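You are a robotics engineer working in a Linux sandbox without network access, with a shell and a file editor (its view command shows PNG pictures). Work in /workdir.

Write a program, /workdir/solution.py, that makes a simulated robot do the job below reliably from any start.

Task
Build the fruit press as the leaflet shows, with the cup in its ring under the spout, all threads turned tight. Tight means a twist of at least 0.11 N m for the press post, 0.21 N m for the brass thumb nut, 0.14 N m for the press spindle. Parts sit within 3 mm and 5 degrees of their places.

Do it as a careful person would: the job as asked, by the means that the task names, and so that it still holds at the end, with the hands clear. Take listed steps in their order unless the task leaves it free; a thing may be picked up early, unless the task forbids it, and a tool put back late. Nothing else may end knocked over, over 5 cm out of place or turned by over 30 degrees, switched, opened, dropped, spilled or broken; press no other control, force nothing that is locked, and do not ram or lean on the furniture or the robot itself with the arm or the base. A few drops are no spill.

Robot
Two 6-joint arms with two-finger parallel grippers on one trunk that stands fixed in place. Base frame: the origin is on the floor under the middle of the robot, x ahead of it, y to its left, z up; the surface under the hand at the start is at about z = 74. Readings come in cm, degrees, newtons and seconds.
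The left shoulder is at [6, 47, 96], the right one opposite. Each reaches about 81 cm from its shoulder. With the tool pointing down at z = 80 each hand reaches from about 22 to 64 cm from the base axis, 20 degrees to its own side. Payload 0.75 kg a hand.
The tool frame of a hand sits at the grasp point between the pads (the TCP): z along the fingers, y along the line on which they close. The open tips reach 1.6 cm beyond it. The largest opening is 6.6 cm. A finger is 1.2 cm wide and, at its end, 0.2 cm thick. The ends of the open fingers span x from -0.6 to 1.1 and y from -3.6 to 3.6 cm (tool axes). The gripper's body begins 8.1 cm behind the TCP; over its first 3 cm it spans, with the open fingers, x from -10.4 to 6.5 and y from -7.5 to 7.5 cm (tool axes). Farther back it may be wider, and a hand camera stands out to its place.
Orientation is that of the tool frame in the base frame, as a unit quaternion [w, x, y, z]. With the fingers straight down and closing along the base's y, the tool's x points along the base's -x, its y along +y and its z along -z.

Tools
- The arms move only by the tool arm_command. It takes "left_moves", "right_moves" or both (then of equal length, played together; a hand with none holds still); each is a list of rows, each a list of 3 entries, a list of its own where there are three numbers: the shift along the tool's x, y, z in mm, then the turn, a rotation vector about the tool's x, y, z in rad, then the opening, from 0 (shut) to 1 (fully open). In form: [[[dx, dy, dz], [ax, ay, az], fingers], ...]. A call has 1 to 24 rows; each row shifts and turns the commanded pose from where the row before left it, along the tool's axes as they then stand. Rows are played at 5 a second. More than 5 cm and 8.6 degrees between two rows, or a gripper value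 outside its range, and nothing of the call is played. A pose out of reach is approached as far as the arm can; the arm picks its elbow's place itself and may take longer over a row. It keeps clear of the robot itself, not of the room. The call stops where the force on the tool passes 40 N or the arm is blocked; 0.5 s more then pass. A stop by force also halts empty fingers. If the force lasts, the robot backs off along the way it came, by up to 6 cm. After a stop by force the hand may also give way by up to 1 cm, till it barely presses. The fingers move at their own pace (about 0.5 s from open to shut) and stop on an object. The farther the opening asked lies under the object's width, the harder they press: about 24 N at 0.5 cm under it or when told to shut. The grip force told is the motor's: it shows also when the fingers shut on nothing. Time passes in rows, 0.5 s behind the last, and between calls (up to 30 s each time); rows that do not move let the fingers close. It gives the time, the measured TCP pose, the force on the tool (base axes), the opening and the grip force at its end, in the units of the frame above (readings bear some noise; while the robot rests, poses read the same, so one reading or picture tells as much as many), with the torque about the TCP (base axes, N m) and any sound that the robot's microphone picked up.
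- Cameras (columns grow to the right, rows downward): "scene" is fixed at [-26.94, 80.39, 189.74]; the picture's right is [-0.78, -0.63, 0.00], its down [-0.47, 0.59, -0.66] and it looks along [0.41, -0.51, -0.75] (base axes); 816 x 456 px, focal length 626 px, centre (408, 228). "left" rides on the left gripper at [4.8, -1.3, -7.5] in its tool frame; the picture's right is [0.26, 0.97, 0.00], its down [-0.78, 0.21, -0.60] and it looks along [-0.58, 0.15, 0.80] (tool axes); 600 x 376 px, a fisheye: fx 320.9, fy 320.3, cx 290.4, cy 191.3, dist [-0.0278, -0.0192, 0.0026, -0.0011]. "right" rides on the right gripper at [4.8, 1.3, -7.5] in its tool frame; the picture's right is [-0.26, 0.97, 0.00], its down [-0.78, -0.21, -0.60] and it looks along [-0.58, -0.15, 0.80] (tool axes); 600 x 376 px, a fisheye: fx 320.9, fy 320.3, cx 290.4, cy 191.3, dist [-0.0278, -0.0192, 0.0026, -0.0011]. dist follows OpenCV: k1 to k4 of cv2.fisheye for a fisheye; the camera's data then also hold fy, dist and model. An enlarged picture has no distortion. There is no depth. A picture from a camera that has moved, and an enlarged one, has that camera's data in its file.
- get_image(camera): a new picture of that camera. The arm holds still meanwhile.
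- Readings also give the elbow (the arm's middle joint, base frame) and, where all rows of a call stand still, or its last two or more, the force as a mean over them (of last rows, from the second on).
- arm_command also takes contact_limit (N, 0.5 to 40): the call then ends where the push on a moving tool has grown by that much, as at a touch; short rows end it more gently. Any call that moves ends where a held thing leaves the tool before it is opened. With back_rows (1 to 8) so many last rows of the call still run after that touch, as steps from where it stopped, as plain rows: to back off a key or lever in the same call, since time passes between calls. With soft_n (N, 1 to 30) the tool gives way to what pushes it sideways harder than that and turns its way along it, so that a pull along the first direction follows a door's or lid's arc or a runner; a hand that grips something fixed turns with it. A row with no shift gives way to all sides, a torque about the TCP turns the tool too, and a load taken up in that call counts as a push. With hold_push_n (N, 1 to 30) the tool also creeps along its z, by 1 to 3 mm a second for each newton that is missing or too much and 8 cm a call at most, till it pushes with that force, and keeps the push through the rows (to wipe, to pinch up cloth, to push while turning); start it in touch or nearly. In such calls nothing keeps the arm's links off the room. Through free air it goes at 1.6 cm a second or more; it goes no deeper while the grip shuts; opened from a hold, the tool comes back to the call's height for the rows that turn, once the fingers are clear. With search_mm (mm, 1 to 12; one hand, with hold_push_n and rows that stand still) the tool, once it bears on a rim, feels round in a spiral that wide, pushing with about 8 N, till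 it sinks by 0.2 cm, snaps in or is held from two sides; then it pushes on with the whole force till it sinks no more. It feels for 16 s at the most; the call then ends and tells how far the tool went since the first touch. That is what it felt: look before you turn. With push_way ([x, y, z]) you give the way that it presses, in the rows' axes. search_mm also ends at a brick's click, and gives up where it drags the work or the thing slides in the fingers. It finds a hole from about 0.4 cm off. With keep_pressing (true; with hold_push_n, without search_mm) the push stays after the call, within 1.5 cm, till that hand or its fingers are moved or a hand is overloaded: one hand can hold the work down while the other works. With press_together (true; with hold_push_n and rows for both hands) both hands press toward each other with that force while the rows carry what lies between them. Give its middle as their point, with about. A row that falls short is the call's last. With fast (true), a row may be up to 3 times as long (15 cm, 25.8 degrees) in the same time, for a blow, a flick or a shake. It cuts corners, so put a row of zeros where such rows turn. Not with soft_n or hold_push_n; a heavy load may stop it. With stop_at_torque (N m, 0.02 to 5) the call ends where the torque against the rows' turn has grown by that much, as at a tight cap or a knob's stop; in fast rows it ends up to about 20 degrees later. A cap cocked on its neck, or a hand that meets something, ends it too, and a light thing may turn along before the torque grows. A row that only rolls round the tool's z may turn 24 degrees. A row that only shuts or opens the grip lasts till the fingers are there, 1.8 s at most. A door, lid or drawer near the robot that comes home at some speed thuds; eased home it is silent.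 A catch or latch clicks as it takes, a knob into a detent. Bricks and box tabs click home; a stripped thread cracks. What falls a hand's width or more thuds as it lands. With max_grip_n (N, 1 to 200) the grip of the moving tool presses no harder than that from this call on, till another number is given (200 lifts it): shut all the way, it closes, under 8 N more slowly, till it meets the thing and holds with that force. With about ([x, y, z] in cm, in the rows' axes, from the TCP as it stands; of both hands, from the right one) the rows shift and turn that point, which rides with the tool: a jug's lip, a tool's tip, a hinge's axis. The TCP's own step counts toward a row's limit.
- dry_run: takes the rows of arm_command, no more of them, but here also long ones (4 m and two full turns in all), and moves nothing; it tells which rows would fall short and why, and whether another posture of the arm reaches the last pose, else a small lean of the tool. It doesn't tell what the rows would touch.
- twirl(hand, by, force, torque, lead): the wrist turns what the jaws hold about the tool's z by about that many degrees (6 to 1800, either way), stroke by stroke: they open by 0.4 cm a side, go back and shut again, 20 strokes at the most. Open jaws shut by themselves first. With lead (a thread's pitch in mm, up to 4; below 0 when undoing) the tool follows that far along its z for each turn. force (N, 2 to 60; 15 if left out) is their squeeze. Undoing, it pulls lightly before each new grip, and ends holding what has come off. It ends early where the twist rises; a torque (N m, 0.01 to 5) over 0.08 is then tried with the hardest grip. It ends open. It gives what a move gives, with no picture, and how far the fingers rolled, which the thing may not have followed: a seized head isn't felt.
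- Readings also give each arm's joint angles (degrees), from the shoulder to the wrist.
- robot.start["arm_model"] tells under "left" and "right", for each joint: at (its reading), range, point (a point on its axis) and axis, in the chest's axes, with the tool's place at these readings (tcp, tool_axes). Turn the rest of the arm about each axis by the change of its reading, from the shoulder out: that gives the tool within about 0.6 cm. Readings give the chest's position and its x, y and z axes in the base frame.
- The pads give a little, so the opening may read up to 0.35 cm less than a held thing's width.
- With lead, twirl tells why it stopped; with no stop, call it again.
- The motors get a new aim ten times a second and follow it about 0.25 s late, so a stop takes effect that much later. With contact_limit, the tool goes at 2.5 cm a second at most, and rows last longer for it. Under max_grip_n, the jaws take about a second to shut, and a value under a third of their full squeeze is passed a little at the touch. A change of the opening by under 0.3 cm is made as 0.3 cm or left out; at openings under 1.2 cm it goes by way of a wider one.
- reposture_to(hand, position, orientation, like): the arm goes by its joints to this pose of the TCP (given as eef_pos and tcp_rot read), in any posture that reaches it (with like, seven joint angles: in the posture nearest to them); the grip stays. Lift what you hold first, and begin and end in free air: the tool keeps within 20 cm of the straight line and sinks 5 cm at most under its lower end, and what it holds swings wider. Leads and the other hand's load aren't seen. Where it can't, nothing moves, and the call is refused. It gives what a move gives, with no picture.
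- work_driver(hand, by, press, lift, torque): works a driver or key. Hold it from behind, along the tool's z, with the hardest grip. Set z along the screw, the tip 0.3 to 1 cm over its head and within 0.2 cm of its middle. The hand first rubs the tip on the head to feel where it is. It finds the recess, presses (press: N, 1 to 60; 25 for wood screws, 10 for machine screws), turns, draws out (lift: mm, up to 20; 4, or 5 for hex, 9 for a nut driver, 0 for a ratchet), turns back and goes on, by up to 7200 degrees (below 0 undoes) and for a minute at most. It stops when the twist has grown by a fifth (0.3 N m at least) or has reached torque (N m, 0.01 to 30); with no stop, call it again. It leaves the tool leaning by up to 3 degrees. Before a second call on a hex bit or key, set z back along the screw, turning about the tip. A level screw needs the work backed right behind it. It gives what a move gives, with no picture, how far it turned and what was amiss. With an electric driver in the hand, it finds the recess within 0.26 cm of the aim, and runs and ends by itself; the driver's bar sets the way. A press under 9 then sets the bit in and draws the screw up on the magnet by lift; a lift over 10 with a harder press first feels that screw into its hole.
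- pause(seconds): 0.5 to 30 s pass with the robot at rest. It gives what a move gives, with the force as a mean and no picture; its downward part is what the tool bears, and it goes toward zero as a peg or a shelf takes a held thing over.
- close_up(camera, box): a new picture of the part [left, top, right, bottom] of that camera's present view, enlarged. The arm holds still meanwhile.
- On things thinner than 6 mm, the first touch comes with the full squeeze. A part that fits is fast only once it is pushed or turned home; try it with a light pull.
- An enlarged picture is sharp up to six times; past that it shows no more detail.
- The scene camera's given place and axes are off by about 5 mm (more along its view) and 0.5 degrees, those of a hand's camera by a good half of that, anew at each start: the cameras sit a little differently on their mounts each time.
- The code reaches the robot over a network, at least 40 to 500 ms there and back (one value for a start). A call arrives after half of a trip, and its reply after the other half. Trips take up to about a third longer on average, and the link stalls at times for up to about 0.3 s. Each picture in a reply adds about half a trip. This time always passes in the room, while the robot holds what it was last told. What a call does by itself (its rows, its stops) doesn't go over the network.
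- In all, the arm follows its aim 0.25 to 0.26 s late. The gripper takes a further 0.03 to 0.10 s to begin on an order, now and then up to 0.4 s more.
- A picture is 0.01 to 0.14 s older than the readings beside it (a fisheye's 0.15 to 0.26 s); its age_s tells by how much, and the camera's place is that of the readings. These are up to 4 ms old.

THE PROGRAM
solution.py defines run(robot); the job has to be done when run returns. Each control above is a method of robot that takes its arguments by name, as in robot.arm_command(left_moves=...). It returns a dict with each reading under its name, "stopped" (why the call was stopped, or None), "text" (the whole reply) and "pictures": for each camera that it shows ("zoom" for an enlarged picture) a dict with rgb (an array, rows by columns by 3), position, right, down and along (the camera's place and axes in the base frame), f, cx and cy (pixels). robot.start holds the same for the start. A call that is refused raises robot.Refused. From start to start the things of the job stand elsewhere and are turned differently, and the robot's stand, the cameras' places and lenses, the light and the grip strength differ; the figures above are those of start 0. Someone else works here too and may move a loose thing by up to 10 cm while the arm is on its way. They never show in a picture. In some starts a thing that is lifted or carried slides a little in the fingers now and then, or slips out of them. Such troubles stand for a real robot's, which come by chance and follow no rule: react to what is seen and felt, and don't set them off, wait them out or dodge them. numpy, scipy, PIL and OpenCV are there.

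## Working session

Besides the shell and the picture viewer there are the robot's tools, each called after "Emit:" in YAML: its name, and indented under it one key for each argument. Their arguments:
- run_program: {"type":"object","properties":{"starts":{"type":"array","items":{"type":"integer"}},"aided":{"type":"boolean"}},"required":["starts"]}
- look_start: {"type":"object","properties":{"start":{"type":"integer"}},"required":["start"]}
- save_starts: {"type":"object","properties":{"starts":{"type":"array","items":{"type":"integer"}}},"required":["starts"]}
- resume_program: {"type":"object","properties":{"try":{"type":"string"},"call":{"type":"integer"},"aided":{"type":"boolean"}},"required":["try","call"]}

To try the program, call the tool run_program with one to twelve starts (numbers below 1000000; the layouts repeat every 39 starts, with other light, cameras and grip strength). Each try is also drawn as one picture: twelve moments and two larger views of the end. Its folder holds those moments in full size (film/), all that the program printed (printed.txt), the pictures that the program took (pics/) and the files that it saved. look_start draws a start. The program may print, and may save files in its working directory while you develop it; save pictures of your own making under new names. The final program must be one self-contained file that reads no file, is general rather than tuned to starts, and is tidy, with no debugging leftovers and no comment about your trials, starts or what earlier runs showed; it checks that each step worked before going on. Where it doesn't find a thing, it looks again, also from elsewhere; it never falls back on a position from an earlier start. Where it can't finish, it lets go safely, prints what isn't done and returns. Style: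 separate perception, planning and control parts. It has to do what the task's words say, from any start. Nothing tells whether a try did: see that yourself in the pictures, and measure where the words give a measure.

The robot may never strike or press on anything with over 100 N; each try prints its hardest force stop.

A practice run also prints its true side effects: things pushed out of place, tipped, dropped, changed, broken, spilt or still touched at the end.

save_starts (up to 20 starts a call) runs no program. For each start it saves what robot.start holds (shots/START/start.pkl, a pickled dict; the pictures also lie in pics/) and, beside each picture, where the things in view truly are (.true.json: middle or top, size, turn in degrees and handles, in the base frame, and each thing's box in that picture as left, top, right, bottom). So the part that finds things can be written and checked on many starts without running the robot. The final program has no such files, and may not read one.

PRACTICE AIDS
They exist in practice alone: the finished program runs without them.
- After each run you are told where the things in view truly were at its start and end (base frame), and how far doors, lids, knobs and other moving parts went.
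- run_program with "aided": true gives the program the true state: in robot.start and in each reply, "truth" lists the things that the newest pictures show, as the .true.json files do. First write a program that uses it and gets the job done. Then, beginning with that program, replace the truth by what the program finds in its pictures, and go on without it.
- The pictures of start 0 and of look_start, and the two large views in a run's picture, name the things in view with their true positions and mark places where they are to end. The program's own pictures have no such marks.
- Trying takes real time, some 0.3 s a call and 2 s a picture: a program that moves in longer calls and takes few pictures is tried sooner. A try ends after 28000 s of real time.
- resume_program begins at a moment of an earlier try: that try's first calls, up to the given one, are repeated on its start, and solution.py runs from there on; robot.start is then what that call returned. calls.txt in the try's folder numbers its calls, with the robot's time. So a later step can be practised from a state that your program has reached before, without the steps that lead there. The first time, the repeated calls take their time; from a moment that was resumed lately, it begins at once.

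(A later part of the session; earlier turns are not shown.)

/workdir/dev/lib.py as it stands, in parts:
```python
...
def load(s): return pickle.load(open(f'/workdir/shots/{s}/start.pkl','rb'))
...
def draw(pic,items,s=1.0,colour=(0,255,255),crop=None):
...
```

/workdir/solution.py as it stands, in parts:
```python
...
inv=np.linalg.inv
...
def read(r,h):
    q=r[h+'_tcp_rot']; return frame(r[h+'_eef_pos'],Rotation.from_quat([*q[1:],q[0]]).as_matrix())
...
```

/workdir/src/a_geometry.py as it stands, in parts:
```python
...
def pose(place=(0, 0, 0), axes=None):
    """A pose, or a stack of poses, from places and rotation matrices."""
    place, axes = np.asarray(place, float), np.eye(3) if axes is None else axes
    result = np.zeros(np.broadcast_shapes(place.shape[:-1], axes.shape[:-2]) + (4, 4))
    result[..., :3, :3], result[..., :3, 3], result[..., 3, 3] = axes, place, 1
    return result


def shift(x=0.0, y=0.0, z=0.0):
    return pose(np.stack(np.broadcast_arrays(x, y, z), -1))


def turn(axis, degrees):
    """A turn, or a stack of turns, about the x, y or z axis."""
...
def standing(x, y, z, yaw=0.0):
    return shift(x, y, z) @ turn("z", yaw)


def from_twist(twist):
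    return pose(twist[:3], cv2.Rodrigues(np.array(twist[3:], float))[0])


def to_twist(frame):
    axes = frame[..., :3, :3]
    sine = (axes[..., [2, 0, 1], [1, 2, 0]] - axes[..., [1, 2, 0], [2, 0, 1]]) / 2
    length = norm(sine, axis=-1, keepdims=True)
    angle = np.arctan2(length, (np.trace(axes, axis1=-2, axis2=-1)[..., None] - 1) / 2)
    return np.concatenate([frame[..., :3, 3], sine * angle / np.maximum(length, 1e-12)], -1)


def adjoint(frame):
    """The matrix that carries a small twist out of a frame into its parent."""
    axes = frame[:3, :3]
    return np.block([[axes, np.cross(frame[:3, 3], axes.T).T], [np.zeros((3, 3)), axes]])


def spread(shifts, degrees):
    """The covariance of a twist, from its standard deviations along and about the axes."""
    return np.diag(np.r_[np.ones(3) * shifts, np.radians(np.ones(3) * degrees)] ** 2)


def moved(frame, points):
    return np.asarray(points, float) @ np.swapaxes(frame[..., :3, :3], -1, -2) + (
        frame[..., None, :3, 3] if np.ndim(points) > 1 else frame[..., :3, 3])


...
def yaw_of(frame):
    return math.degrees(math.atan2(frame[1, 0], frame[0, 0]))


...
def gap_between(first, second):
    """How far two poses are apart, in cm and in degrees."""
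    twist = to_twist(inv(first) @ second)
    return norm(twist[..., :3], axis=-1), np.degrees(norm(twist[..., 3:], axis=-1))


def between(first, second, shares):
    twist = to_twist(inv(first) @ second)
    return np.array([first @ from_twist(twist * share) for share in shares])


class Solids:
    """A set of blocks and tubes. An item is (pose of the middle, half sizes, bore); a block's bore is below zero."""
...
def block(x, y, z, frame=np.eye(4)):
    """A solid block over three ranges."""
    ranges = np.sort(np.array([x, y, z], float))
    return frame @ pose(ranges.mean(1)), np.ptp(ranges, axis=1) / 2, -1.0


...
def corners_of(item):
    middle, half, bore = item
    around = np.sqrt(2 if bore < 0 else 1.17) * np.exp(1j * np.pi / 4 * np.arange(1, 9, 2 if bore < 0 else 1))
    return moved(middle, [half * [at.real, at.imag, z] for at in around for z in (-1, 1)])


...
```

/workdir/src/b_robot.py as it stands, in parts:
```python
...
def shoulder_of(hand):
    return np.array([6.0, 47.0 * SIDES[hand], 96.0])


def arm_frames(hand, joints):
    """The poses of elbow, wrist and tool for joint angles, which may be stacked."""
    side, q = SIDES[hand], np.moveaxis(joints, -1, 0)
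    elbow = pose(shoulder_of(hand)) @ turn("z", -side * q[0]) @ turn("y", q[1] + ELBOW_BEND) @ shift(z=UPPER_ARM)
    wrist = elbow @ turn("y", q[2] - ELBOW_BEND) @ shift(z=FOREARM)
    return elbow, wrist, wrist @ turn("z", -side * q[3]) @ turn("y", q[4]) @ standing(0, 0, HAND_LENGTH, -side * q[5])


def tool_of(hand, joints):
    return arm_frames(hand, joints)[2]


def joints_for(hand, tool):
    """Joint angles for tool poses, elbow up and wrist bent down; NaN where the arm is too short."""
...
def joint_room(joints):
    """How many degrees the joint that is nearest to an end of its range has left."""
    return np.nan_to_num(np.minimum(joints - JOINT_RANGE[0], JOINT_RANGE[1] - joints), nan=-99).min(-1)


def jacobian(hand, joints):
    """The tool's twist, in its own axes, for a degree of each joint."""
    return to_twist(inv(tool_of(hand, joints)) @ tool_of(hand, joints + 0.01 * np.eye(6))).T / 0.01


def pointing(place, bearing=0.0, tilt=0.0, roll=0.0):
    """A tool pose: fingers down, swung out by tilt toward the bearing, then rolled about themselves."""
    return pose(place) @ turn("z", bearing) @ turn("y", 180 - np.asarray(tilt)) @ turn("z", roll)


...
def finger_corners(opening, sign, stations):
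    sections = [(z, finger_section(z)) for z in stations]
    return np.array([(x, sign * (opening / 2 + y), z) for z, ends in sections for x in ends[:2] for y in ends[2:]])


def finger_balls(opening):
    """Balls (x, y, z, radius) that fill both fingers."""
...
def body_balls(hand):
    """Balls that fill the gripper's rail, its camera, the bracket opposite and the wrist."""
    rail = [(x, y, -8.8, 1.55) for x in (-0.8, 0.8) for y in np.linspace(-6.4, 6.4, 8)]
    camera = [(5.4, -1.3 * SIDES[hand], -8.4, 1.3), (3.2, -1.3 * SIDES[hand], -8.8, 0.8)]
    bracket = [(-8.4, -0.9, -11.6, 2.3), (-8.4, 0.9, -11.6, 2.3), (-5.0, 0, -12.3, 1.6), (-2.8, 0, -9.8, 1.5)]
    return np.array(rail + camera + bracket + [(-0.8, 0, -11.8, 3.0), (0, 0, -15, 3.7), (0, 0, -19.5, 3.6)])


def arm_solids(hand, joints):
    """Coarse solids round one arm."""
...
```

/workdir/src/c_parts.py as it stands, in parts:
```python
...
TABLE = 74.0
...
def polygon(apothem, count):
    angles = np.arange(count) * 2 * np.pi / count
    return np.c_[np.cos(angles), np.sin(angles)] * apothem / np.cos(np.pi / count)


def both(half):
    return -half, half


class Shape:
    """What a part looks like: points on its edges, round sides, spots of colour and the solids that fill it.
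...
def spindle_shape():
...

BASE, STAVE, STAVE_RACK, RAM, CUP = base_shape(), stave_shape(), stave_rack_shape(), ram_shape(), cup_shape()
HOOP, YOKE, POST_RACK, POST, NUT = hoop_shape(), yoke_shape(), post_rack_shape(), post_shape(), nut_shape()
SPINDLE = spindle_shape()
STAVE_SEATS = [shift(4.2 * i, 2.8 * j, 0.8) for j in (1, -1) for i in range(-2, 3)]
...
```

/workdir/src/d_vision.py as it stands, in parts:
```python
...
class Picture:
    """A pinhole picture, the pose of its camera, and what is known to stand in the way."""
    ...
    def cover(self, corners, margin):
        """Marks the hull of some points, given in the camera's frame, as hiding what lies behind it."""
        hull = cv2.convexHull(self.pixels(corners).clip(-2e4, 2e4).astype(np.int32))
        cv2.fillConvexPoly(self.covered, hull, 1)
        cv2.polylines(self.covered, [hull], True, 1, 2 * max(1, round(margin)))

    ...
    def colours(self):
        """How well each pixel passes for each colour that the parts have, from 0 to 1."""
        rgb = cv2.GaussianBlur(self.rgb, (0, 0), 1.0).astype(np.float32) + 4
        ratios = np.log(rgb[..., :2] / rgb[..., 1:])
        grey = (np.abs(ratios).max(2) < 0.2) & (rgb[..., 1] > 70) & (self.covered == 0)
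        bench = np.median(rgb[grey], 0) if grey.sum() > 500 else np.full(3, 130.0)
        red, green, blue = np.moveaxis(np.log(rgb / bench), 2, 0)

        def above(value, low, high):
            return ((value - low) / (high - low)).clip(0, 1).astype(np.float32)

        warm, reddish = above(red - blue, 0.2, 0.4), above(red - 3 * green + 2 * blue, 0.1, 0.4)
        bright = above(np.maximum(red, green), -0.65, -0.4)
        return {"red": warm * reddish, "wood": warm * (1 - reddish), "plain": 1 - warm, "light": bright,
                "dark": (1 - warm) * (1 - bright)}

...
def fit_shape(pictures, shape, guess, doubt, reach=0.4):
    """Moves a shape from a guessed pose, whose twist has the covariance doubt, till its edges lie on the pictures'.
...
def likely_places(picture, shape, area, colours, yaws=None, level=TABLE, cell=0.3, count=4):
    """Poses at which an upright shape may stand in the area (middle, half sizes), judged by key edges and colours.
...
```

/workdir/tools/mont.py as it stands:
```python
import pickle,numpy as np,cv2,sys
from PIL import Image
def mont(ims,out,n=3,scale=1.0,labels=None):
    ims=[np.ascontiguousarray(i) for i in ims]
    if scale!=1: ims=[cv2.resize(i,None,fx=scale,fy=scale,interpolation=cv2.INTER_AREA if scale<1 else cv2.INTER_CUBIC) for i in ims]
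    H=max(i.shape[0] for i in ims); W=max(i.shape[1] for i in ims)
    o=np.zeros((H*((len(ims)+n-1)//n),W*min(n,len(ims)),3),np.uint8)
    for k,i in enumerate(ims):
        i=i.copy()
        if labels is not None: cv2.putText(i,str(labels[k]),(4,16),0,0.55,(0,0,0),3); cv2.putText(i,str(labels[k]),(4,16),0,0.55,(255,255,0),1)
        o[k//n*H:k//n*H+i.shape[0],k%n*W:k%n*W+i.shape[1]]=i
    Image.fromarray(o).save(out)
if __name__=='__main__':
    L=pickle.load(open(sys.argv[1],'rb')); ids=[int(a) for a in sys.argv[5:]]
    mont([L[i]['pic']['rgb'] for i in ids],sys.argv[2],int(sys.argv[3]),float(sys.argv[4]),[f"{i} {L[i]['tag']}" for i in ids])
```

```bash
cd /workdir
python - <<'EOF'
s=open('/workdir/src/c_parts.py').read()
s=s.replace('''BASE, STAVE, STAVE_RACK''','''def leaflet_shape():
    shape, lean = Shape(1.5), turn("y", 30)
    shape.solids += [block((0, 0.3), both(21), (0, 29.7), lean), block((6, 17), both(21), (0, 10))]
    for z in (0, 29.7):
        shape.line((0, -21, z), (0, 21, z), key=True, frame=lean)
    for y in both(21):
        shape.line((0, y, 0), (0, y, 29.7), frame=lean)
    for z in (0.8, 28.9):
        shape.spots += [("paper", moved(lean, (0, y, z))) for y in (-20.3, -15, -10, -5, 0, 20.3)]
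    shape.spots += [("paper", moved(lean, (0, y, 15))) for y in both(20.4)]
    return shape


def room_solids(press):
    """The bench, the robot's own platform and the low walls that stand to the left of the press and behind it."""
    x, y = press[:2, 3]
    return [block((-50, 200), both(200), (0, TABLE)), block((-30, 19.5), both(63), (0, 83.5)),
            block((-100, 200), (y + 65.5, y + 78), (0, 115.5)), block((x + 53, x + 66), both(200), (0, 115.5))]


BASE, STAVE, STAVE_RACK''').replace("SPINDLE = spindle_shape()","SPINDLE, LEAFLET = spindle_shape(), leaflet_shape()")
open('/workdir/src/c_parts.py','w').write(s)
s=open('/workdir/src/d_vision.py').read()
s=s.replace('''"dark": (1 - warm) * (1 - bright)}''','''"dark": (1 - warm) * (1 - bright), "paper": above(red - green, -0.02, 0.04) * above(blue, -0.1, 0.1)}''')
s+='''def fisheye_slopes(lens, pixels):
    """The directions, as slopes against the camera's axis, in which pixels of a hand's camera look."""
    plain = (pixels - [lens["cx"], lens["cy"]]) / [lens["f"], lens["fy"]]
    bent = angle = norm(plain, axis=-1, keepdims=True) + 1e-9
    for _ in range(6):
        angle = bent / np.polyval([*lens["dist"][::-1], 1], angle ** 2)
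    return plain / bent * np.tan(angle)


class Zoom:
    """Chooses the box of a hand's camera whose enlargement, the square round its corners, holds a given field."""

    def __init__(self, lens):
        height, width = lens["rgb"].shape[:2]
        columns = [span for span in itertools.combinations(range(0, width + 1, 20), 2) if span[1] - span[0] >= 80]
        rows = [span for span in itertools.combinations(range(0, height + 1, 25), 2) if span[1] - span[0] >= 50]
        self.boxes = np.array([(left, top, right, bottom) for left, right in columns for top, bottom in rows])
        slopes = fisheye_slopes(lens, self.boxes[:, [[0, 1], [2, 1], [0, 3], [2, 3]]])
        self.middles, self.halves = (slopes.min(1) + slopes.max(1)) / 2, np.ptp(slopes, axis=1).max(1) / 2

    def box_for(self, points, margin):
        slopes = (points[:, :2] / points[:, 2:].clip(0.3)).clip(-2, 2)
        needed = np.maximum(self.middles - slopes.min(0), slopes.max(0) - self.middles).max(1) + margin
        return self.boxes[(self.halves + 8 * (needed - self.halves).clip(0)).argmin()].tolist()


Sighting = namedtuple("Sighting", "hand joints press whitening")


class Calibration:
    """Where the press stands, and by how much the joints and cameras of both hands are off their readings.

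    All of it is solved together from the poses in which the hands' cameras have seen the press."""

    DOUBT = np.r_[30, 30, 0.1, 10, np.tile([2.5] * 6 + [0.4] * 3 + [0.006] * 3, 2)]
    SLACK = spread(0.03, 0.07)

    def __init__(self, mounts):
        self.mounts, self.sightings = mounts, []
        self.expected = np.r_[48, 5, TABLE, np.zeros(25)]
        self.values, self.covariance = self.expected.copy(), np.diag(self.DOUBT ** 2)

    @staticmethod
    def _of(hand, values):
        return values[4:16] if hand == "left" else values[16:]

    @property
    def press(self):
        return standing(*self.values[:4])

    def offsets(self, hand):
        return self._of(hand, self.values)[:6]

    def mount(self, hand):
        return self.mounts[hand] @ from_twist(self._of(hand, self.values)[6:])

    def _press_seen(self, values, hand, joints):
        own = self._of(hand, values)
        return inv(tool_of(hand, joints + own[:6]) @ self.mounts[hand] @ from_twist(own[6:])) @ standing(*values[:4])

    def _rates(self, errors):
        """Errors at the present values, and how they change with each value."""
        at = errors(self.values)
        return at, np.stack([(errors(self.values + step) - at) / step.sum() for step in np.diag(1e-4 * self.DOUBT)], -1)

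    def doubt(self, hand, joints):
        """The covariance of the press's pose, as a hand's camera will see it at these joint readings."""
        back = inv(self._press_seen(self.values, hand, joints))
        _, rates = self._rates(lambda values: to_twist(back @ self._press_seen(values, hand, joints)))
        return rates @ self.covariance @ rates.T + adjoint(back) @ self.SLACK @ adjoint(back).T

    def add(self, hand, joints, seen, information):
        carry = adjoint(inv(seen))
        noise = inv(information + inv(spread(10, 30))) + carry @ self.SLACK @ carry.T
        self.sightings.append(Sighting(hand, joints, seen, np.linalg.cholesky(inv(noise)).T))
        groups = [(hand, *(np.array([s[k] for s in self.sightings if s.hand == hand]) for k in (1, 2, 3)))
                  for hand in sorted({s.hand for s in self.sightings})]

        def errors(values):
            return np.concatenate([np.einsum("nij,nj->ni", whitening, to_twist(inv(press) @ self._press_seen(values, hand, q)))
                                   for hand, q, press, whitening in groups])

        for softness in (np.inf, 8.0, 4.0):
            at, rates = self._rates(errors)
            trust = 1 / (1 + (at ** 2).sum(1) / softness ** 2)
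            self.covariance = inv(np.einsum("n,nij,nik->jk", trust, rates, rates) + np.diag(self.DOUBT ** -2.0))
            self.values -= self.covariance @ (np.einsum("n,nij,ni->j", trust, rates, at)
                                              + (self.values - self.expected) / self.DOUBT ** 2)


'''
open('/workdir/src/d_vision.py','w').write(s)
EOF
cat > src/f_planning.py <<'EOF'
# ======================================================================================================================
# Planning: free paths, viewpoints and grasps
# ======================================================================================================================

class Stuck(Exception):
    """A step cannot be done the way it was tried."""


def balls_in(solids):
    """Balls that roughly fill some solids."""
    balls = []
    for middle, half, bore in solids:
        if bore > 0 or (bore == 0 and half[0] > 1.5 * half[2]):
            radius = max(0.45, min(half[2], (half[0] - bore) / 2))
            rim = half[0] - min(radius, (half[0] - bore) / 2)
            spots = [(*at, z) for at in polygon(rim, 14) * np.cos(np.pi / 14) for z in {*both(max(0, half[2] - radius))}]
        else:
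            radius = half.min()
            spots = itertools.product(*(np.linspace(*both(h - radius), math.ceil(min(12, h / radius - 0.1))) for h in half))
        balls += [(*moved(middle, spot), radius) for spot in spots]
    return np.array(balls).reshape(-1, 4)


class Space:
    """The room that one arm has among some solids, with a given opening and perhaps a load (solids in the tool's frame)."""

    def __init__(self, hand, solids, opening=FULL_OPENING, load=()):
        self.hand, self.solids = hand, Solids(solids)
        self.groups = [finger_balls(opening), body_balls(hand) + [0, 0, 0, 0.2]] + ([balls_in(load)] if load else [])

    def clearance(self, joints, enough=3.0):
        """How far the arm keeps from everything in each posture; far below zero where it cannot take the posture."""
        result = np.full(len(joints), -9.0)
        able = joint_room(joints) > -3
        if able.any():
            elbow, wrist, tool = arm_frames(self.hand, joints[able])
            links = np.concatenate([moved(frame, np.outer(np.linspace(*ends, 6), UP))
                                    for frame, ends in ((elbow, (-20, 0)), (wrist, (-25, -3)))], 1)
            sets = [(moved(tool, balls[:, :3]), balls[:, 3]) for balls in self.groups] + [(links, 4.0)]
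            result[able] = np.min([self.solids.clearance(*balls, enough) for balls in sets], 0)
        return result

    def route(self, start, goal, margin=2.5):
        """A joint path that keeps the margin, or near its ends as much of it as the ends have."""
        ends = np.array([start, goal])
        places, rooms = tool_of(self.hand, ends)[:, :3, 3], self.clearance(ends, margin)

        def free(path):
            away = norm(tool_of(self.hand, path)[:, None, :3, 3] - places, axis=2)
            needed = np.minimum((rooms - 0.15 * np.abs(rooms) - 0.1 + 0.15 * away).min(1), margin - 0.1)
            return self.clearance(path, margin) >= needed

        def leg(first, second):
            return np.linspace(first, second, 2 + int(np.abs((second - first) * [1, 1, 1, 0.4, 0.4, 0.25]).max() / 1.2))

        if free(leg(start, goal)).all():
            return leg(start, goal)
        random = np.random.default_rng(0)
        lifted = [joints_for(self.hand, shift(z=rise) @ tool @ shift(z=-back))
                  for tool in tool_of(self.hand, ends) for rise, back in ((4, 0), (9, 0), (0, 5), (7, 5), (15, 8))]
        blends = [start + (goal - start) * share for share in (0, 0.3, 0.7, 1)]
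        raised = [q + [0, -back, -up, 0, 0, 0] for q in blends for back, up in ((12, -5), (25, -8), (40, -15), (15, 15))]
        loose = start + (goal - start) * random.random((40, 1)) + random.normal([0, -25, 5, 0, 0, 0], 18, (40, 6))
        nodes = np.vstack([lifted, raised, loose])
        nodes = nodes[joint_room(nodes) > 0]
        nodes = np.vstack([ends, nodes[free(nodes)]])
        lengths = norm((nodes[:, None] - nodes) * [1, 1, 0.8, 0.3, 0.4, 0.3], axis=2) + 6
        checked = {}
        while len(checked) < 250:
            order = shortest_way(lengths)
            if not order:
                break
            for pair in zip(order, order[1:]):
                if pair not in checked:
                    checked[pair] = free(leg(*nodes[list(pair)])).all()
                if not checked[pair]:
                    lengths[pair] = lengths[pair[::-1]] = np.inf
                    break
            else:
                return np.vstack([leg(nodes[i], nodes[j]) for i, j in zip(order, order[1:])])
        raise Stuck(f"no free way for the {self.hand} arm")


def shortest_way(lengths):
    """The nodes on the shortest way from node 0 to node 1."""
    costs, before = lengths[0].copy(), np.zeros(len(lengths), int)
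    for _ in range(5):
        through = costs[:, None] + lengths
        before = np.where(through.min(0) < costs, through.argmin(0), before)
        costs = np.minimum(costs, through.min(0))
    order = [1] if np.isfinite(costs[1]) else []
    while order and order[0] != 0:
        order.insert(0, int(before[order[0]]))
    return order


def bearing_from(hand, place):
    return math.degrees(math.atan2(*(place[:2] - shoulder_of(hand)[:2])[::-1]))


def grid(*ranges):
    """All combinations of some values, one flat array for each."""
    return [values.ravel() for values in np.meshgrid(*ranges, indexing="ij")]


def viewpoints(space, mount, target, distances, margin=3.0):
    """Postures in which the hand's camera has a point in clear view beyond the fingers, and their distances."""
    swing, tilt, roll, distance = grid(np.arange(-75, 76, 25), np.arange(0, 61, 12), np.arange(-150, 151, 30), distances)
    tools = pointing((0, 0, 0), bearing_from(space.hand, target) + swing, tilt, roll)
    sight = np.array([-0.1, 0.05 * SIDES[space.hand], 1.0])
    tools[:, :3, 3] = target - np.einsum("nij,nj->ni", tools[:, :3, :3], mount[:3, 3] + np.outer(distance, sight))
    joints = joints_for(space.hand, tools)
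    able = np.flatnonzero(joint_room(joints) > 3)
    able = able[space.clearance(joints[able], margin) >= margin]
    return joints[able], distance[able]


def way_up(hand, joints, height):
    """A joint path that takes the fingers straight up, swinging them out only as far as the arm's reach asks."""
    tool, path = tool_of(hand, joints), [joints]
    bearing, tilt = bearing_from(hand, tool[:3, 3]), 0
    for z in np.arange(tool[2, 3] + 1, height + 1):
        for tilt in np.arange(tilt, 90, 1.0):
            swung = turn("z", bearing) @ turn("y", -tilt) @ turn("z", -bearing) @ tool
            posture = joints_for(hand, pose((*tool[:2, 3], z), swung[:3, :3]))
            if posture[2] > 35 and posture[4] < 118:
                path.append(posture)
                break
    return np.array(path)


EOF
cat > src/g_control.py <<'EOF'
# ======================================================================================================================
# Control
# ======================================================================================================================

def tool_reading(reply, hand):
    w, *axis = reply[hand + "_tcp_rot"]
    return from_twist([*reply[hand + "_eef_pos"], *(np.array(axis) / norm(axis) * 2 * math.atan2(norm(axis), w))])


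def joint_reading(reply, hand):
    """The joint readings, sharpened with the finer reading of the tool's pose."""
    joints = np.delete(reply[hand + "_joint angles"], 2).astype(float)
    weights = np.array([1 / 0.01] * 3 + [1 / 0.002] * 3)
    rates = jacobian(hand, joints) * weights[:, None]
    error = to_twist(inv(tool_of(hand, joints)) @ tool_reading(reply, hand)) * weights
    return joints + np.linalg.solve(rates.T @ rates + np.eye(6) / 0.1 ** 2, rates.T @ error)


class Arm:
    """Moves one arm along paths of true joint angles.

    Friction makes each joint trail its command, so the command leads it by what it trailed last in that direction."""

    def __init__(self, robot, hand, calibration):
        self.robot, self.hand, self.calibration = robot, hand, calibration
        self.lead = np.outer([-1, 1], [0.12, 0.55, 0.7, 0.2, 0.2, 0.2])
        self.rising = np.zeros(6, int)
        self.opening = FULL_OPENING
        self._take(robot.start)
        self.sent = tool_reading(robot.start, hand)

    def _take(self, reply):
        self.read = joint_reading(reply, self.hand)
        self.width, self.stopped = reply[self.hand + "_gripper_width"], reply.get("stopped")
        self.force, self.torque = (np.array(reply[self.hand + key]) for key in ("_wrist_force", "_ft_torque"))

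    @property
    def joints(self):
        return self.read + self.calibration.offsets(self.hand)

    @property
    def tool(self):
        return tool_of(self.hand, self.joints)

    def _play(self, commands, openings=None, **options):
        """Sends commanded tool poses as rows."""
        openings = np.full(len(commands), self.opening) if openings is None else openings
        steps = to_twist(inv(np.concatenate([self.sent[None], commands[:-1]])) @ commands)
        rows = [[(10 * step[:3]).tolist(), step[3:].tolist(), float(np.clip(opening / FULL_OPENING, 0, 1))]
                for step, opening in zip(steps, openings)]
        reply = self.robot.arm_command(**{self.hand + "_moves": rows}, **options)
        self._take(reply)
        self.sent = tool_reading(reply, self.hand) if self.stopped else commands[-1]

    def _commands(self, postures):
        """Commanded tool poses that bring the joints to each posture in turn."""
        offsets, commands = self.calibration.offsets(self.hand), []
        standing_at, command = self.read.copy(), joints_for(self.hand, self.sent)
        for goal in postures - offsets:
            going = np.abs(goal - standing_at) > 0.025
            self.rising[going] = (goal > standing_at)[going]
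            standing_at[going] = goal[going]
            command = np.where(going | np.isnan(command), standing_at + self.lead[self.rising, range(6)], command)
            commands.append(tool_of(self.hand, command))
        return np.array(commands)

    def _learn(self, before):
        """Takes note of how far the joints trail after a move through free air."""
        trail = joints_for(self.hand, self.sent) - self.read
        sign = 2 * self.rising - 1
        change = np.nan_to_num(trail - self.lead[self.rising, range(6)])
        change[(sign * (self.read - before) < 0.04) & (sign * change < 0)] = 0
        self.lead[self.rising, range(6)] += change.clip(-1, 1) * 0.8

    def follow(self, path, pace=1.0, free=True, **options):
        """Runs along a joint path, starting and ending gently. Tells whether it got to the end."""
        far, turned = gap_between(*(tool_of(self.hand, part) for part in (path[:-1], path[1:])))
        run = np.r_[0, np.cumsum(np.max([far / 3.2, turned / 6.2, np.abs(np.diff(path, axis=0)).max(1) / 9], 0))] / pace
        legs = max(1, math.ceil(run[-1] / 19))
        ramp = np.ones(1)
        while ramp.sum() < run[-1] / legs:
            ramp = np.minimum(1, 0.3 * np.minimum(np.arange(len(ramp) + 1), np.arange(len(ramp), -1, -1)) + 0.3)
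        for leg in range(legs):
            marks = (leg + np.cumsum(ramp) / ramp.sum()) * run[-1] / legs
            before = self.read
            self._play(self._commands(np.stack([np.interp(marks, run, angles) for angles in path.T], 1)), **options)
            if self.stopped:
                return False
            if free:
                self._learn(before)
        return True

    def trace(self, tools, pace=0.4, free=True, **options):
        """Takes the tool through a series of poses."""
        path = np.vstack([self.joints, joints_for(self.hand, tools)])
        if not joint_room(path[1:]).min() > -4:
            raise Stuck(f"out of the {self.hand} arm's reach")
        return self.follow(path, pace, free, **options)

    def line(self, goal, pace=0.4, free=True, **options):
        far, turned = gap_between(self.tool, goal)
        return self.trace(between(self.tool, goal, np.linspace(0, 1, 2 + int(far + turned / 3))[1:]), pace, free, **options)

    def settle(self, goal, point=(0, 0, FINGER_TIP), within=0.05, tries=5):
        """Corrects the tool till a point that rides with it is where the goal puts it. Tells how far off that stays."""
        for attempt in range(tries + 1):
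            off = norm((moved(self.tool, point) - moved(goal, point)) * [1, 1, 0.5])
            if attempt == tries or (off < within and gap_between(self.tool, goal)[1] < 0.6):
                return off
            self.line(goal)

    def open_to(self, opening, **options):
        self.opening = opening
        self._play(self.sent[None], **options)


EOF
cat > src/h_job.py <<'EOF'
class Job:
    def __init__(self, robot):
        start = robot.start
        self.robot = robot
        self.calibration = Calibration({hand: inv(tool_reading(start, hand)) @ Picture(start["pictures"][hand]).stated for hand in SIDES})
        self.arms = {hand: Arm(robot, hand, self.calibration) for hand in SIDES}
        self.zoom = Zoom(start["pictures"]["left"])
EOF
cat > dev/harness.py <<'EOF'
"""dev: logging proxy. exec'd after the src modules."""
import pickle,time,os,glob,json
class Logged:
    def __init__(s,robot,base=0):
        s.__dict__.update(_r=robot,calls=[],start=robot.start,Refused=robot.Refused,base=base,t=robot.start.get('t',0),last=robot.start)
    def __getattr__(s,name):
        if name.startswith('_'): raise AttributeError(name)
        f=getattr(s._r,name)
        def call(**kw):
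            r=f(**kw); e={k:v for k,v in r.items() if k!='pictures'}
            e['pictures']={c:{**p,'rgb':cv2.imencode('.png',p['rgb'],[cv2.IMWRITE_PNG_COMPRESSION,1])[1]} for c,p in (r.get('pictures') or {}).items()}
            s.calls.append(name); s.t=r.get('t',s.t); s.last=r
            with open('calls.pkl','ab') as o: pickle.dump((name,kw,e),o)
            if r.get('stopped'): print('   STOP',s.n,r['stopped'])
            if r.get('sound'): print('   SOUND',s.n,r['sound'])
            return r
        return call
    @property
    def n(s): return s.base+len(s.calls)
def read_calls(folder):
    out=[]
    with open(folder+'/calls.pkl','rb') as f:
        while True:
            try: out.append(pickle.load(f))
            except EOFError: return out
def unpack(e): return {**e,'pictures':{c:{**p,'rgb':cv2.imdecode(p['rgb'],1)} for c,p in e['pictures'].items()}}
EOF
cat > dev/e5.py <<'EOF'
def photograph(job,hand,points,margin=0.05,tag=''):
    arm=job.arms[hand]; mount=job.calibration.mount(hand); camera=arm.tool@mount
    job.robot.pause(seconds=0.5) if 0 else None
    data=job.robot.close_up(camera=hand,box=job.zoom.box_for(moved(inv(camera),points),margin))['pictures']['zoom']
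    pic=Picture(data); pic.camera=camera
    for sign in (1,-1): pic.cover(moved(inv(mount),finger_corners(arm.width,sign,(1.7,-4.4,-5.6))),0.012*pic.focal)
    LOG.append(dict(tag=tag,hand=hand,read=arm.read,width=arm.width,pic=data)); return pic
LOG=[]
def sight_press(job,hand):
    cal,arm=job.calibration,job.arms[hand]; doubt=cal.doubt(hand,arm.read); off=np.sqrt(np.trace(doubt[:3,:3]))+10*np.sqrt(np.trace(doubt[3:,3:]))
    pic=photograph(job,hand,moved(cal.press,np.vstack([corners_of(s) for s in BASE.solids[-5:]])),0.02+min(0.15,off/40),'press')
    guesses=[cal.press]
    if off>0.5:
        col=pic.colours(); c=[]
        for dz in ((0,) if off<1.5 else (-3,-1.5,0,1.5,3)): c+=likely_places(pic,BASE,(cal.press[:3,3],min(12,2+2*off)),col,yaw_of(cal.press)+np.arange(-9,10,3.),TABLE+dz,0.4,2)
        guesses=[p for _,p in sorted(c,key=lambda a:-a[0])[:3]]
    f=max((fit_shape([pic],BASE,g,doubt,min(0.7,0.2+off)) for g in guesses),key=lambda f:f.support)
    print(hand,'off %.2f'%off,'sup %.2f'%f.support,f.seen,'f %d'%pic.focal,'err',to_twist(inv(cal.press)@f.pose)*[1,1,1,57,57,57])
    if f.support>0.55: cal.add(hand,arm.read,inv(pic.camera)@f.pose,f.information)
def run(robot):
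    robot=Logged(robot); job=Job(robot); cal=job.calibration
    pic=Picture(robot.start['pictures']['scene'])
    for h,a in job.arms.items():
        for it in arm_solids(h,a.joints): pic.cover(moved(inv(pic.camera),corners_of(it)),1)
    c=likely_places(pic,BASE,([48,5],[30,35]),pic.colours(),yaws=np.arange(-20,21,4.),cell=0.4)
    f=max((fit_shape([pic],BASE,p,spread([1,1,.3],[.4,.4,4]),0.8) for sc,p in c),key=lambda f:f.support)
    cal.values[:2]=cal.expected[:2]=f.pose[:2,3]; cal.covariance[0,0]=cal.covariance[1,1]=4; cal.covariance[3,3]=9; print('press',f.pose[:3,3])
    P=cal.press
    park={h:joints_for(h,pointing(shoulder_of(h)+[24,-6*s,22],-14*s,10)) for h,s in SIDES.items()}
    for h,a in job.arms.items():
        if a.tool[1,3]>P[1,3]+50:
            if a.tool[1,3]<P[1,3]+66 and a.tool[2,3]<114: a.follow(np.array([a.joints,a.joints+[15,0,0,0,0,0]]),0.5)
            a.follow(way_up(h,a.joints,124),0.5); q=a.joints.copy(); q[0]=park[h][0]; q[5]=0; a.follow(np.linspace(a.joints,q,20))
        a.follow(np.linspace(a.joints,park[h],20))
    blind=[block((0,200),both(200),(0,TABLE+17)),block((P[0,3]+16,200),(-80,P[1,3]+8),(0,102))]
    for h,a in job.arms.items():
        other=job.arms['left' if h=='right' else 'right']
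        space=Space(h,room_solids(P)+blind+arm_solids(other.hand,other.joints))
        Q,D=viewpoints(space,cal.mount(h),moved(P,(-2,0,5)),[26,32,40],3.0)
        w=np.array([2,1.5,1,0.7,1,0.5]); chosen=[int(np.argmin(np.abs(Q[:,5]-Q[:,0]*0)+np.abs(Q[:,3])+np.abs(Q[:,4]-80)+D))]
        while len(chosen)<7: chosen.append(int((norm((Q[:,None]-Q[chosen])*w,axis=2).min(1)-D).argmax()))
        left=chosen[1:]; order=chosen[:1]
        while left: order.append(left.pop(int(np.abs(Q[left]-Q[order[-1]]).max(1).argmin())))
        for k in order:
            a.follow(space.route(a.joints,Q[k])); sight_press(job,h)
        print(h,cal.values[:4],cal._of(h,cal.values),'lead',a.lead)
        s=SIDES[h]
        for spot in [(-8,14*s),(14,18*s),(0,36*s),(0,50*s)]:
            Q,D=viewpoints(space,cal.mount(h),moved(P,(*spot,2)),[42],3.0)
            if not len(Q): print('no view',spot); continue
            T=tool_of(h,Q); k=(T[:,2,2]*200+np.abs(Q-a.joints).max(1)*.3).argmin()
            a.follow(space.route(a.joints,Q[k])); photograph(job,h,moved(a.tool@cal.mount(h),[[-.6,-1,1],[.6,.1,1]]),0,'survey')
        a.follow(space.route(a.joints,park[h]))
    print('t',robot.t,'cpu',time.process_time())
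    pickle.dump(dict(log=LOG,values=cal.values,mounts=cal.mounts),open('log.pkl','wb'))
EOF
cat > dev/use.sh <<'EOF'
#!/bin/bash
# dev solution.py = src + harness + given experiment files
cd /workdir; cat src/*.py dev/harness.py "$@" > solution.py; echo "np.set_printoptions(suppress=True,linewidth=200,precision=2)" >> solution.py; python -c "import ast;ast.parse(open('/workdir/solution.py').read())"
EOF
chmod +x dev/use.sh; dev/use.sh dev/e5.py
```

```text
(no output)
```

Emit:
run_program:
  starts: [22]
  aided: true

```text
start 22: the program ran to its end; ended at 138 s after 59 calls; force stops 0; side effects: none; picture: runs/009_start22/film.png
truly, at the start (base frame, cm): oak stave middle [63.8, 33.8, 79.7], turned -113.0 degrees; oak stave middle [62.2, 29.9, 79.7], turned -113.0 degrees; oak stave middle [60.6, 26.1, 79.7], turned -113.0 degrees; oak stave middle [59.0, 22.2, 79.7], turned -113.0 degrees; oak stave middle [57.4, 18.3, 79.7], turned -113.0 degrees; oak stave middle [69.0, 31.7, 79.7], turned -113.0 degrees; oak stave middle [67.4, 27.8, 79.7], turned -113.0 degrees; oak stave middle [65.8, 23.9, 79.7], turned -113.0 degrees; oak stave middle [64.2, 20.0, 79.7], turned -113.0 degrees; oak stave middle [62.6, 16.2, 79.7], turned -113.0 degrees; basket hoop middle [66.7, -32.7, 74.8], turned 22.0 degrees; pressing ram middle [44.4, 17.0, 79.6], turned -34.0 degrees; press yoke middle [42.6, -38.2, 75.0], turned -90.0 degrees; enamel juice cup middle [47.8, 33.7, 75.7], turned 170.0 degrees; press post middle [49.3, -28.5, 83.7], turned -86.0 degrees; brass thumb nut middle [49.7, -33.3, 77.5], turned -86.0 degrees
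truly, at the end (base frame, cm): oak stave middle [63.8, 33.8, 79.7], turned -113.0 degrees; oak stave middle [62.2, 29.9, 79.7], turned -113.0 degrees; oak stave middle [60.6, 26.1, 79.7], turned -113.0 degrees; oak stave middle [59.0, 22.2, 79.7], turned -113.0 degrees; oak stave middle [57.4, 18.3, 79.7], turned -113.0 degrees; oak stave middle [69.0, 31.7, 79.7], turned -113.0 degrees; oak stave middle [67.4, 27.8, 79.7], turned -113.0 degrees; oak stave middle [65.8, 23.9, 79.7], turned -113.0 degrees; oak stave middle [64.2, 20.0, 79.7], turned -113.0 degrees; oak stave middle [62.6, 16.2, 79.7], turned -113.0 degrees; basket hoop middle [66.7, -32.7, 74.8], turned 22.0 degrees; pressing ram middle [44.4, 17.0, 79.6], turned -34.0 degrees; press yoke middle [42.6, -38.2, 75.0], turned -90.0 degrees; enamel juice cup middle [47.8, 33.7, 75.7], turned 170.0 degrees; press post middle [49.3, -28.5, 83.7], turned -86.0 degrees; brass thumb nut middle [49.7, -33.3, 77.5], turned -86.0 degrees
press [56.23 -4.77 74.2 ]
left off 7.92 sup 0.83 682 f 225 err [-0.07 -0.37  0.15 -1.05  0.42  2.81]
left off 1.92 sup 0.85 652 f 361 err [-0.06 -0.35  0.38 -1.56 -0.79 -1.37]
left off 0.73 sup 0.86 671 f 556 err [ 0.43  0.14  0.25 -0.03 -0.64  0.34]
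left off 0.20 sup 0.83 685 f 555 err [-0.06 -0.08  0.15 -0.14  0.04 -0.07]
left off 0.18 sup 0.81 648 f 455 err [-0.04 -0.03  0.07 -0.03  0.1  -0.11]
left off 0.15 sup 0.84 666 f 645 err [ 0.08  0.05  0.02  0.08 -0.09  0.04]
left off 0.15 sup 0.86 685 f 514 err [ 0.02  0.04  0.07 -0.01 -0.15  0.05]
left [56.08 -4.86 74.04  0.19] [ 0.01  0.12 -0.31 -0.43  0.57 -2.64 -0.1   0.    0.03  0.   -0.   -0.  ] lead [[-0.23 -1.64 -1.63  0.91 -0.13 -0.67]
 [ 0.01 -0.67 -0.01  1.51  0.61 -0.42]]
right off 7.57 sup 0.82 648 f 225 err [ 0.72 -0.15  0.05 -1.9  -2.6   2.43]
right off 0.80 sup 0.62 671 f 405 err [ 0.   -0.07 -0.04  0.09 -0.11 -2.49]
right off 1.08 sup 0.84 657 f 388 err [ 0.34  0.46  0.49  0.28 -0.42  0.52]
right off 0.42 sup 0.84 695 f 381 err [-0.28  0.04 -0.04 -0.01 -0.16 -0.08]
right off 0.20 sup 0.82 646 f 489 err [-0.12 -0.01 -0.08 -0.13  0.08 -0.04]
right off 0.18 sup 0.78 653 f 325 err [ 0.02  0.01 -0.01  0.01 -0.03 -0.  ]
right off 0.16 sup 0.87 685 f 540 err [-0.02 -0.09 -0.02 -0.21 -0.08 -0.09]
right [55.78 -5.05 74.08 -0.14] [-1.03 -0.3   0.27  2.48  0.82  1.54 -0.    0.09 -0.15 -0.    0.    0.  ] lead [[-0.08 -0.61 -0.27 -0.08 -0.6  -0.19]
 [ 0.09  0.22  0.19 -0.46  0.07  0.34]]
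t 137.6 cpu 3.206878163
```

```bash
cd /workdir/dev; export OMP_NUM_THREADS=1 OPENBLAS_NUM_THREADS=1; cat >> lib.py <<'EOF'
exec(open('/workdir/dev/harness.py').read())
EOF
cat > t9.py <<'EOF'
from lib import *
from scipy.optimize import least_squares
f=sys.argv[1]; C=read_calls(f); s=int(f.split('start')[1])%39; d=load(s)
for h in SIDES:
    sent=tool_reading(d,h); S=[];R=[];W=[]
    for name,kw,e in C:
        if h+'_moves' in kw:
            prev=sent
            for r in kw[h+'_moves']: prev=sent; sent=sent@from_twist([*np.array(r[0])/10,*r[1]])
            S.append(sent); R.append(joint_reading(e,h)); W.append(np.sign(joints_for(h,sent)-joints_for(h,prev)))
    S,R,W=map(np.array,(S,R,W)); S0=tool_reading(d,h)
    def res(x): return (joints_for(h,S0@from_twist(x[:6])@inv(S0)@S)-R-W*x[6:12]).ravel()
    r=least_squares(res,np.zeros(12),loss='soft_l1',f_scale=.1); print(h,r.x[:3],np.degrees(r.x[3:6]),r.x[6:], 'rms',res(r.x).reshape(-1,6).std(0))
    print(np.c_[(joints_for(h,S)-R),W,res(r.x).reshape(-1,6)][:12])
print(C[3][2]['text'])
EOF
python t9.py ../runs/009_start22
```

```text
left [-0.14  0.07 -0.79] [-1.25 -0.09  0.09] [0.09 0.61 0.17 0.23 0.21 0.18] rms [0.22 0.45 0.31 0.33 0.19 0.18]
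[[-0.11 -0.85  0.47  0.05 -0.42  0.04  1.   -1.    1.   -1.   -1.   -1.    0.6  -0.79 -0.31 -0.63 -0.13  0.38]
 [-1.33 -0.31 -1.    1.65  0.19 -0.28  1.   -1.    1.    1.    0.    1.   -0.16  0.37 -0.68 -0.23 -0.13 -0.29]
 [-1.77 -0.4  -0.13  1.59  0.28 -1.03 -1.   -1.    1.    1.    1.    1.    0.21  0.42 -0.08 -0.21 -0.12 -0.03]
 [-0.22 -0.38 -1.8   1.3   0.72 -0.09  1.    1.   -1.    1.   -1.   -1.   -0.04 -0.74 -0.32  0.14  0.23  0.06]
 [-0.05 -0.81 -1.15  0.19  0.03 -0.29 -1.    1.    1.   -1.   -1.    1.    0.07 -0.69 -0.17  0.17 -0.1   0.07]
 [-0.55 -2.21 -0.13  1.19 -0.59 -0.46 -1.   -1.    1.    1.   -1.    1.   -0.29 -0.77  0.27  0.08 -0.55 -0.2 ]
 [-0.51 -1.63 -0.24  2.71 -0.01 -1.49 -1.   -1.    1.    1.   -1.    1.   -0.17 -0.31 -0.08 -0.04 -0.05  0.12]
 [-0.34  0.2  -1.16  1.68  0.28  0.17 -1.    1.   -1.    1.    1.    1.    0.02 -0.12 -0.99  0.21 -0.14  0.03]
 [-0.4  -0.18  0.27  1.63 -0.04 -0.38 -1.    0.    1.    1.    1.   -1.   -0.11  0.1   0.05  0.16 -0.49 -0.12]
 [-0.33 -0.16  0.14  1.53  0.25 -0.42 -1.    1.    1.    1.    1.   -1.   -0.1  -0.5  -0.14  0.07 -0.23 -0.13]
 [-0.2  -0.27  0.23  1.5   0.02 -0.18 -1.    0.    1.    1.    0.   -1.   -0.03 -0.01 -0.09  0.04 -0.28  0.13]
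 [-0.24 -1.79  0.29  1.66 -0.17 -0.78  1.   -1.    1.   -1.   -1.   -1.    0.03 -0.68  0.33  0.49 -0.39 -0.07]]
right [-0.08  0.06 -0.24] [-0.48 -0.1   0.1 ] [0.01 0.3  0.33 0.08 0.19 0.14] rms [0.18 0.31 0.22 0.28 0.24 0.26]
[[ 0.54 -0.29  0.17 -0.65  0.37  0.2  -1.   -1.    1.    1.    1.   -1.    0.05 -0.1  -0.11 -0.21  0.03  0.14]
 [ 0.11  0.16  0.11 -0.3  -1.12  0.18  1.    1.   -1.   -1.   -1.   -1.    0.01 -0.15 -0.08  0.09 -0.78  0.31]
 [-0.14 -0.92  0.65  0.12 -0.3  -0.04  1.   -1.    1.   -1.   -1.    1.   -0.22 -0.66  0.12  0.68 -0.28 -0.39]
 [ 0.29  0.61  0.41 -0.05 -0.54  0.45 -1.    1.    1.   -1.   -1.    1.    0.18  0.2  -0.3  -0.01 -0.35  0.33]
 [-0.28  0.12 -0.09  0.27 -0.17  0.26 -1.    1.   -1.    1.    1.    1.   -0.36 -0.26 -0.25  0.34 -0.31  0.03]
 [-0.02 -0.55  1.12  0.16 -0.78  0.13 -1.    1.   -1.    1.    1.    1.   -0.14 -0.44  0.08  0.37 -0.39  0.04]
 [ 0.05 -0.96  0.4  -0.3  -0.54  0.38 -1.   -1.    1.    1.   -1.    1.    0.03 -0.66 -0.02  0.21 -0.31  0.03]
 [ 0.02 -0.68  0.24 -0.57 -0.37  0.27 -1.   -1.    1.    1.    1.   -1.    0.02 -0.37 -0.17 -0.06 -0.5   0.2 ]
 [-0.02 -0.78  0.16 -0.41 -0.2  -0.23 -1.    1.    1.    1.    1.   -1.    0.   -1.06 -0.23  0.1  -0.31 -0.29]
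 [-0.1   0.17  0.2  -0.47 -0.37  0.46  1.    1.    1.    1.   -1.   -1.   -0.01 -0.09 -0.2   0.05 -0.04  0.42]
 [ 0.18 -0.57 -0.68 -0.23  0.15  0.06  1.   -1.   -1.   -1.    1.   -1.    0.04 -0.32 -0.5   0.28 -0.14  0.03]
 [ 0.06  0.26 -0.32 -0.05 -0.65 -0.27  1.    1.   -1.   -1.   -1.   -1.   -0.05 -0.14 -0.32  0.06 -0.51 -0.07]]
t: 15.7
left_eef_pos: [29.83, 40.55, 117.92]
left_tcp_rot: [0.087, 0.125, 0.988, -0.007]
left_wrist_force: [2.1, -0.9, 1.7]
left_ft_torque: [-0.07, -0.11, 0.02]
left_gripper_width: 6.6
left_gripper_force: 0.0
left_joint angles: [15.7, -23.3, 0.0, 90.4, -0.7, 102.9, 1.1]
left_elbow: [-0.18, 48.71, 125.9]
right_eef_pos: [29.89, -41.03, 117.83]
right_tcp_rot: [0.086, -0.121, 0.989, 0.017]
right_wrist_force: [2.0, 0.6, 1.6]
right_ft_torque: [-0.01, -0.12, -0.02]
right_gripper_width: 6.6
right_gripper_force: 0.1
right_joint angles: [13.4, -23.5, 0.0, 90.7, 0.8, 102.9, -0.4]
right_elbow: [-0.3, -48.51, 125.9]
right joints allow a turn about the tool's z of: [170.0, -170.0]
chest position: [0.01, -0.0, 95.99]
chest axes: [[1.0, 0.0, 0.0], [0.0, 1.0, 0.0], [0.0, 0.0, 1.0]]
```

```bash
cd /workdir; cat > dev/e6.py <<'EOF'
def quat(T):
    v=cv2.Rodrigues(T[:3,:3].copy())[0].ravel(); a=norm(v); return [math.cos(a/2),*(v/a*math.sin(a/2))]
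def resync(a,q):
    T=tool_of(a.hand,q); r=a.robot.reposture_to(hand=a.hand,position=T[:3,3].tolist(),orientation=[float(x) for x in quat(T)],like=np.insert(q,2,0).tolist()); a._take(r); a.sent=T; return r
def run(robot):
    robot=Logged(robot); job=Job(robot); D=[]
    park={h:joints_for(h,pointing(shoulder_of(h)+[24,-6*s,22],-14*s,10)) for h,s in SIDES.items()}
    for h,a in job.arms.items():
        a.follow(np.linspace(a.joints,park[h],20)); t=robot.t; r=resync(a,park[h]); print(robot.t-t,r['text'][:300].split('\n')[:3],park[h]-a.read)
    rg=np.random.default_rng(1)
    for h,a in job.arms.items():
        s=SIDES[h]; a._learn=lambda b:0
        for k in range(14):
            while True:
                b=-s*rg.uniform(15,50); d=rg.uniform(30,72); p=shoulder_of(h)+[d*np.cos(np.radians(b)),d*np.sin(np.radians(b)),rg.uniform(1,10)]
                T=pointing(p,b+rg.uniform(-40,40),rg.uniform(0,50),rg.uniform(-90,90)); q=joints_for(h,T)
                if joint_room(q)>5 and p[0]<58: break
            a.follow(np.linspace(a.joints,q,20)); q0=a.read; a._take(robot.pause(seconds=1.0))
            D.append((h,'big',joints_for(h,a.sent),q0,a.read,a.rising.copy(),a.force))
            sg=rg.choice([-1,1],6)
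            for step in (1.5*sg,-1.5*sg,-0.3*sg,0.3*sg):
                q0=a.read; a.follow(np.array([a.joints,a.joints+step]),0.4); D.append((h,'small',joints_for(h,a.sent),q0+step,a.read,a.rising.copy(),a.force))
        a.follow(np.linspace(a.joints,park[h],20))
    a.line(shift(z=-4)@a.tool,contact_limit=0.5); print(robot.last['text'][:400]); a.line(shift(z=4)@a.tool,contact_limit=0.5); print(robot.last['text'][:400])
    q0=a.read; a._take(robot.pause(seconds=1.0)); print(a.read-q0)
    pickle.dump(D,open('D.pkl','wb'))
EOF
dev/use.sh dev/e6.py
```

```text
(no output)
```

Emit:
run_program:
  starts: [34]
  aided: true

```text
start 34: the program ran to its end; ended at 371 s after 182 calls; force stops 0; side effects: none; picture: runs/010_start34/film.png
truly, at the start (base frame, cm): oak stave middle [39.5, 52.5, 79.7], turned -92.0 degrees; oak stave middle [39.4, 48.3, 79.7], turned -92.0 degrees; oak stave middle [39.3, 44.1, 79.7], turned -92.0 degrees; oak stave middle [39.2, 39.9, 79.7], turned -92.0 degrees; oak stave middle [39.1, 35.7, 79.7], turned -92.0 degrees; oak stave middle [45.1, 52.3, 79.7], turned -92.0 degrees; oak stave middle [45.0, 48.1, 79.7], turned -92.0 degrees; oak stave middle [44.9, 43.9, 79.7], turned -92.0 degrees; oak stave middle [44.8, 39.7, 79.7], turned -92.0 degrees; oak stave middle [44.7, 35.5, 79.7], turned -92.0 degrees; basket hoop middle [51.4, -10.1, 74.8], turned 174.0 degrees; pressing ram middle [27.9, 40.1, 79.6], turned -108.0 degrees; press yoke middle [24.8, -15.2, 75.0], turned -84.0 degrees; enamel juice cup middle [39.2, 63.2, 75.7], turned 60.0 degrees; press post middle [33.4, -6.0, 83.7], turned -91.0 degrees; brass thumb nut middle [33.4, -10.9, 77.5], turned -91.0 degrees
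truly, at the end (base frame, cm): oak stave middle [39.5, 52.5, 79.7], turned -92.0 degrees; oak stave middle [39.4, 48.3, 79.7], turned -92.0 degrees; oak stave middle [39.3, 44.1, 79.7], turned -92.0 degrees; oak stave middle [39.2, 39.9, 79.7], turned -92.0 degrees; oak stave middle [39.1, 35.7, 79.7], turned -92.0 degrees; oak stave middle [45.1, 52.3, 79.7], turned -92.0 degrees; oak stave middle [45.0, 48.1, 79.7], turned -92.0 degrees; oak stave middle [44.9, 43.9, 79.7], turned -92.0 degrees; oak stave middle [44.8, 39.7, 79.7], turned -92.0 degrees; oak stave middle [44.7, 35.5, 79.7], turned -92.0 degrees; basket hoop middle [51.4, -10.1, 74.8], turned 174.0 degrees; pressing ram middle [27.9, 40.1, 79.6], turned -108.0 degrees; press yoke middle [24.8, -15.2, 75.0], turned -84.0 degrees; enamel juice cup middle [39.2, 63.2, 75.7], turned 60.0 degrees; press post middle [33.4, -6.0, 83.7], turned -91.0 degrees; brass thumb nut middle [33.4, -10.9, 77.5], turned -91.0 degrees
1.1999999999999997 ['t: 3.9', 'left_eef_pos: [30.01, 40.96, 118.02]', 'left_tcp_rot: [0.086, 0.121, 0.989, -0.012]'] [ 0.07 -0.1   0.13 -0.19 -0.1   0.01]
1.1999999999999993 ['t: 9.7', 'left_eef_pos: [29.99, 40.97, 117.9]', 'left_tcp_rot: [0.085, 0.122, 0.989, -0.012]'] [ 0.13 -0.15 -0.67 -0.18 -0.21  0.2 ]
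   STOP 180 stopped in row 2 (right hand): the force on the tool changed by as much as was asked; the commanded pose now lies on the row's line, as far along as the tool got
t: 367.8
left_eef_pos: [29.87, 40.94, 118.07]
left_tcp_rot: [0.086, 0.122, 0.989, -0.009]
left_wrist_force: [-0.4, 0.1, 0.7]
left_ft_torque: [0.02, -0.03, 0.03]
left_gripper_width: 6.59
left_gripper_force: 0.1
left_joint angles: [14.4, -23.2, 0.0, 90.0, -0.2, 103.4, 0.2]
left_elbow: [-0.2, 48.59, 125.9]
right_eef_pos: [30.02, -40.71, 117.51]
right_tcp_rot: [0.075, -0.127, 0.989, 0.009]
right_wrist
   STOP 181 stopped in row 2 (right hand): the force on the tool changed by as much as was asked; the commanded pose now lies on the row's line, as far along as the tool got
t: 369.2
left_eef_pos: [29.87, 40.94, 118.07]
left_tcp_rot: [0.086, 0.122, 0.989, -0.009]
left_wrist_force: [0.6, -0.1, -0.4]
left_ft_torque: [0.02, -0.01, 0.0]
left_gripper_width: 6.59
left_gripper_force: 0.0
left_joint angles: [14.4, -23.2, 0.0, 90.0, -0.2, 103.4, 0.2]
left_elbow: [-0.2, 48.59, 125.9]
right_eef_pos: [30.21, -40.68, 117.55]
right_tcp_rot: [0.073, -0.127, 0.989, 0.009]
right_wrist
[ 0.   -0.04  0.08  0.   -0.05  0.  ]
```

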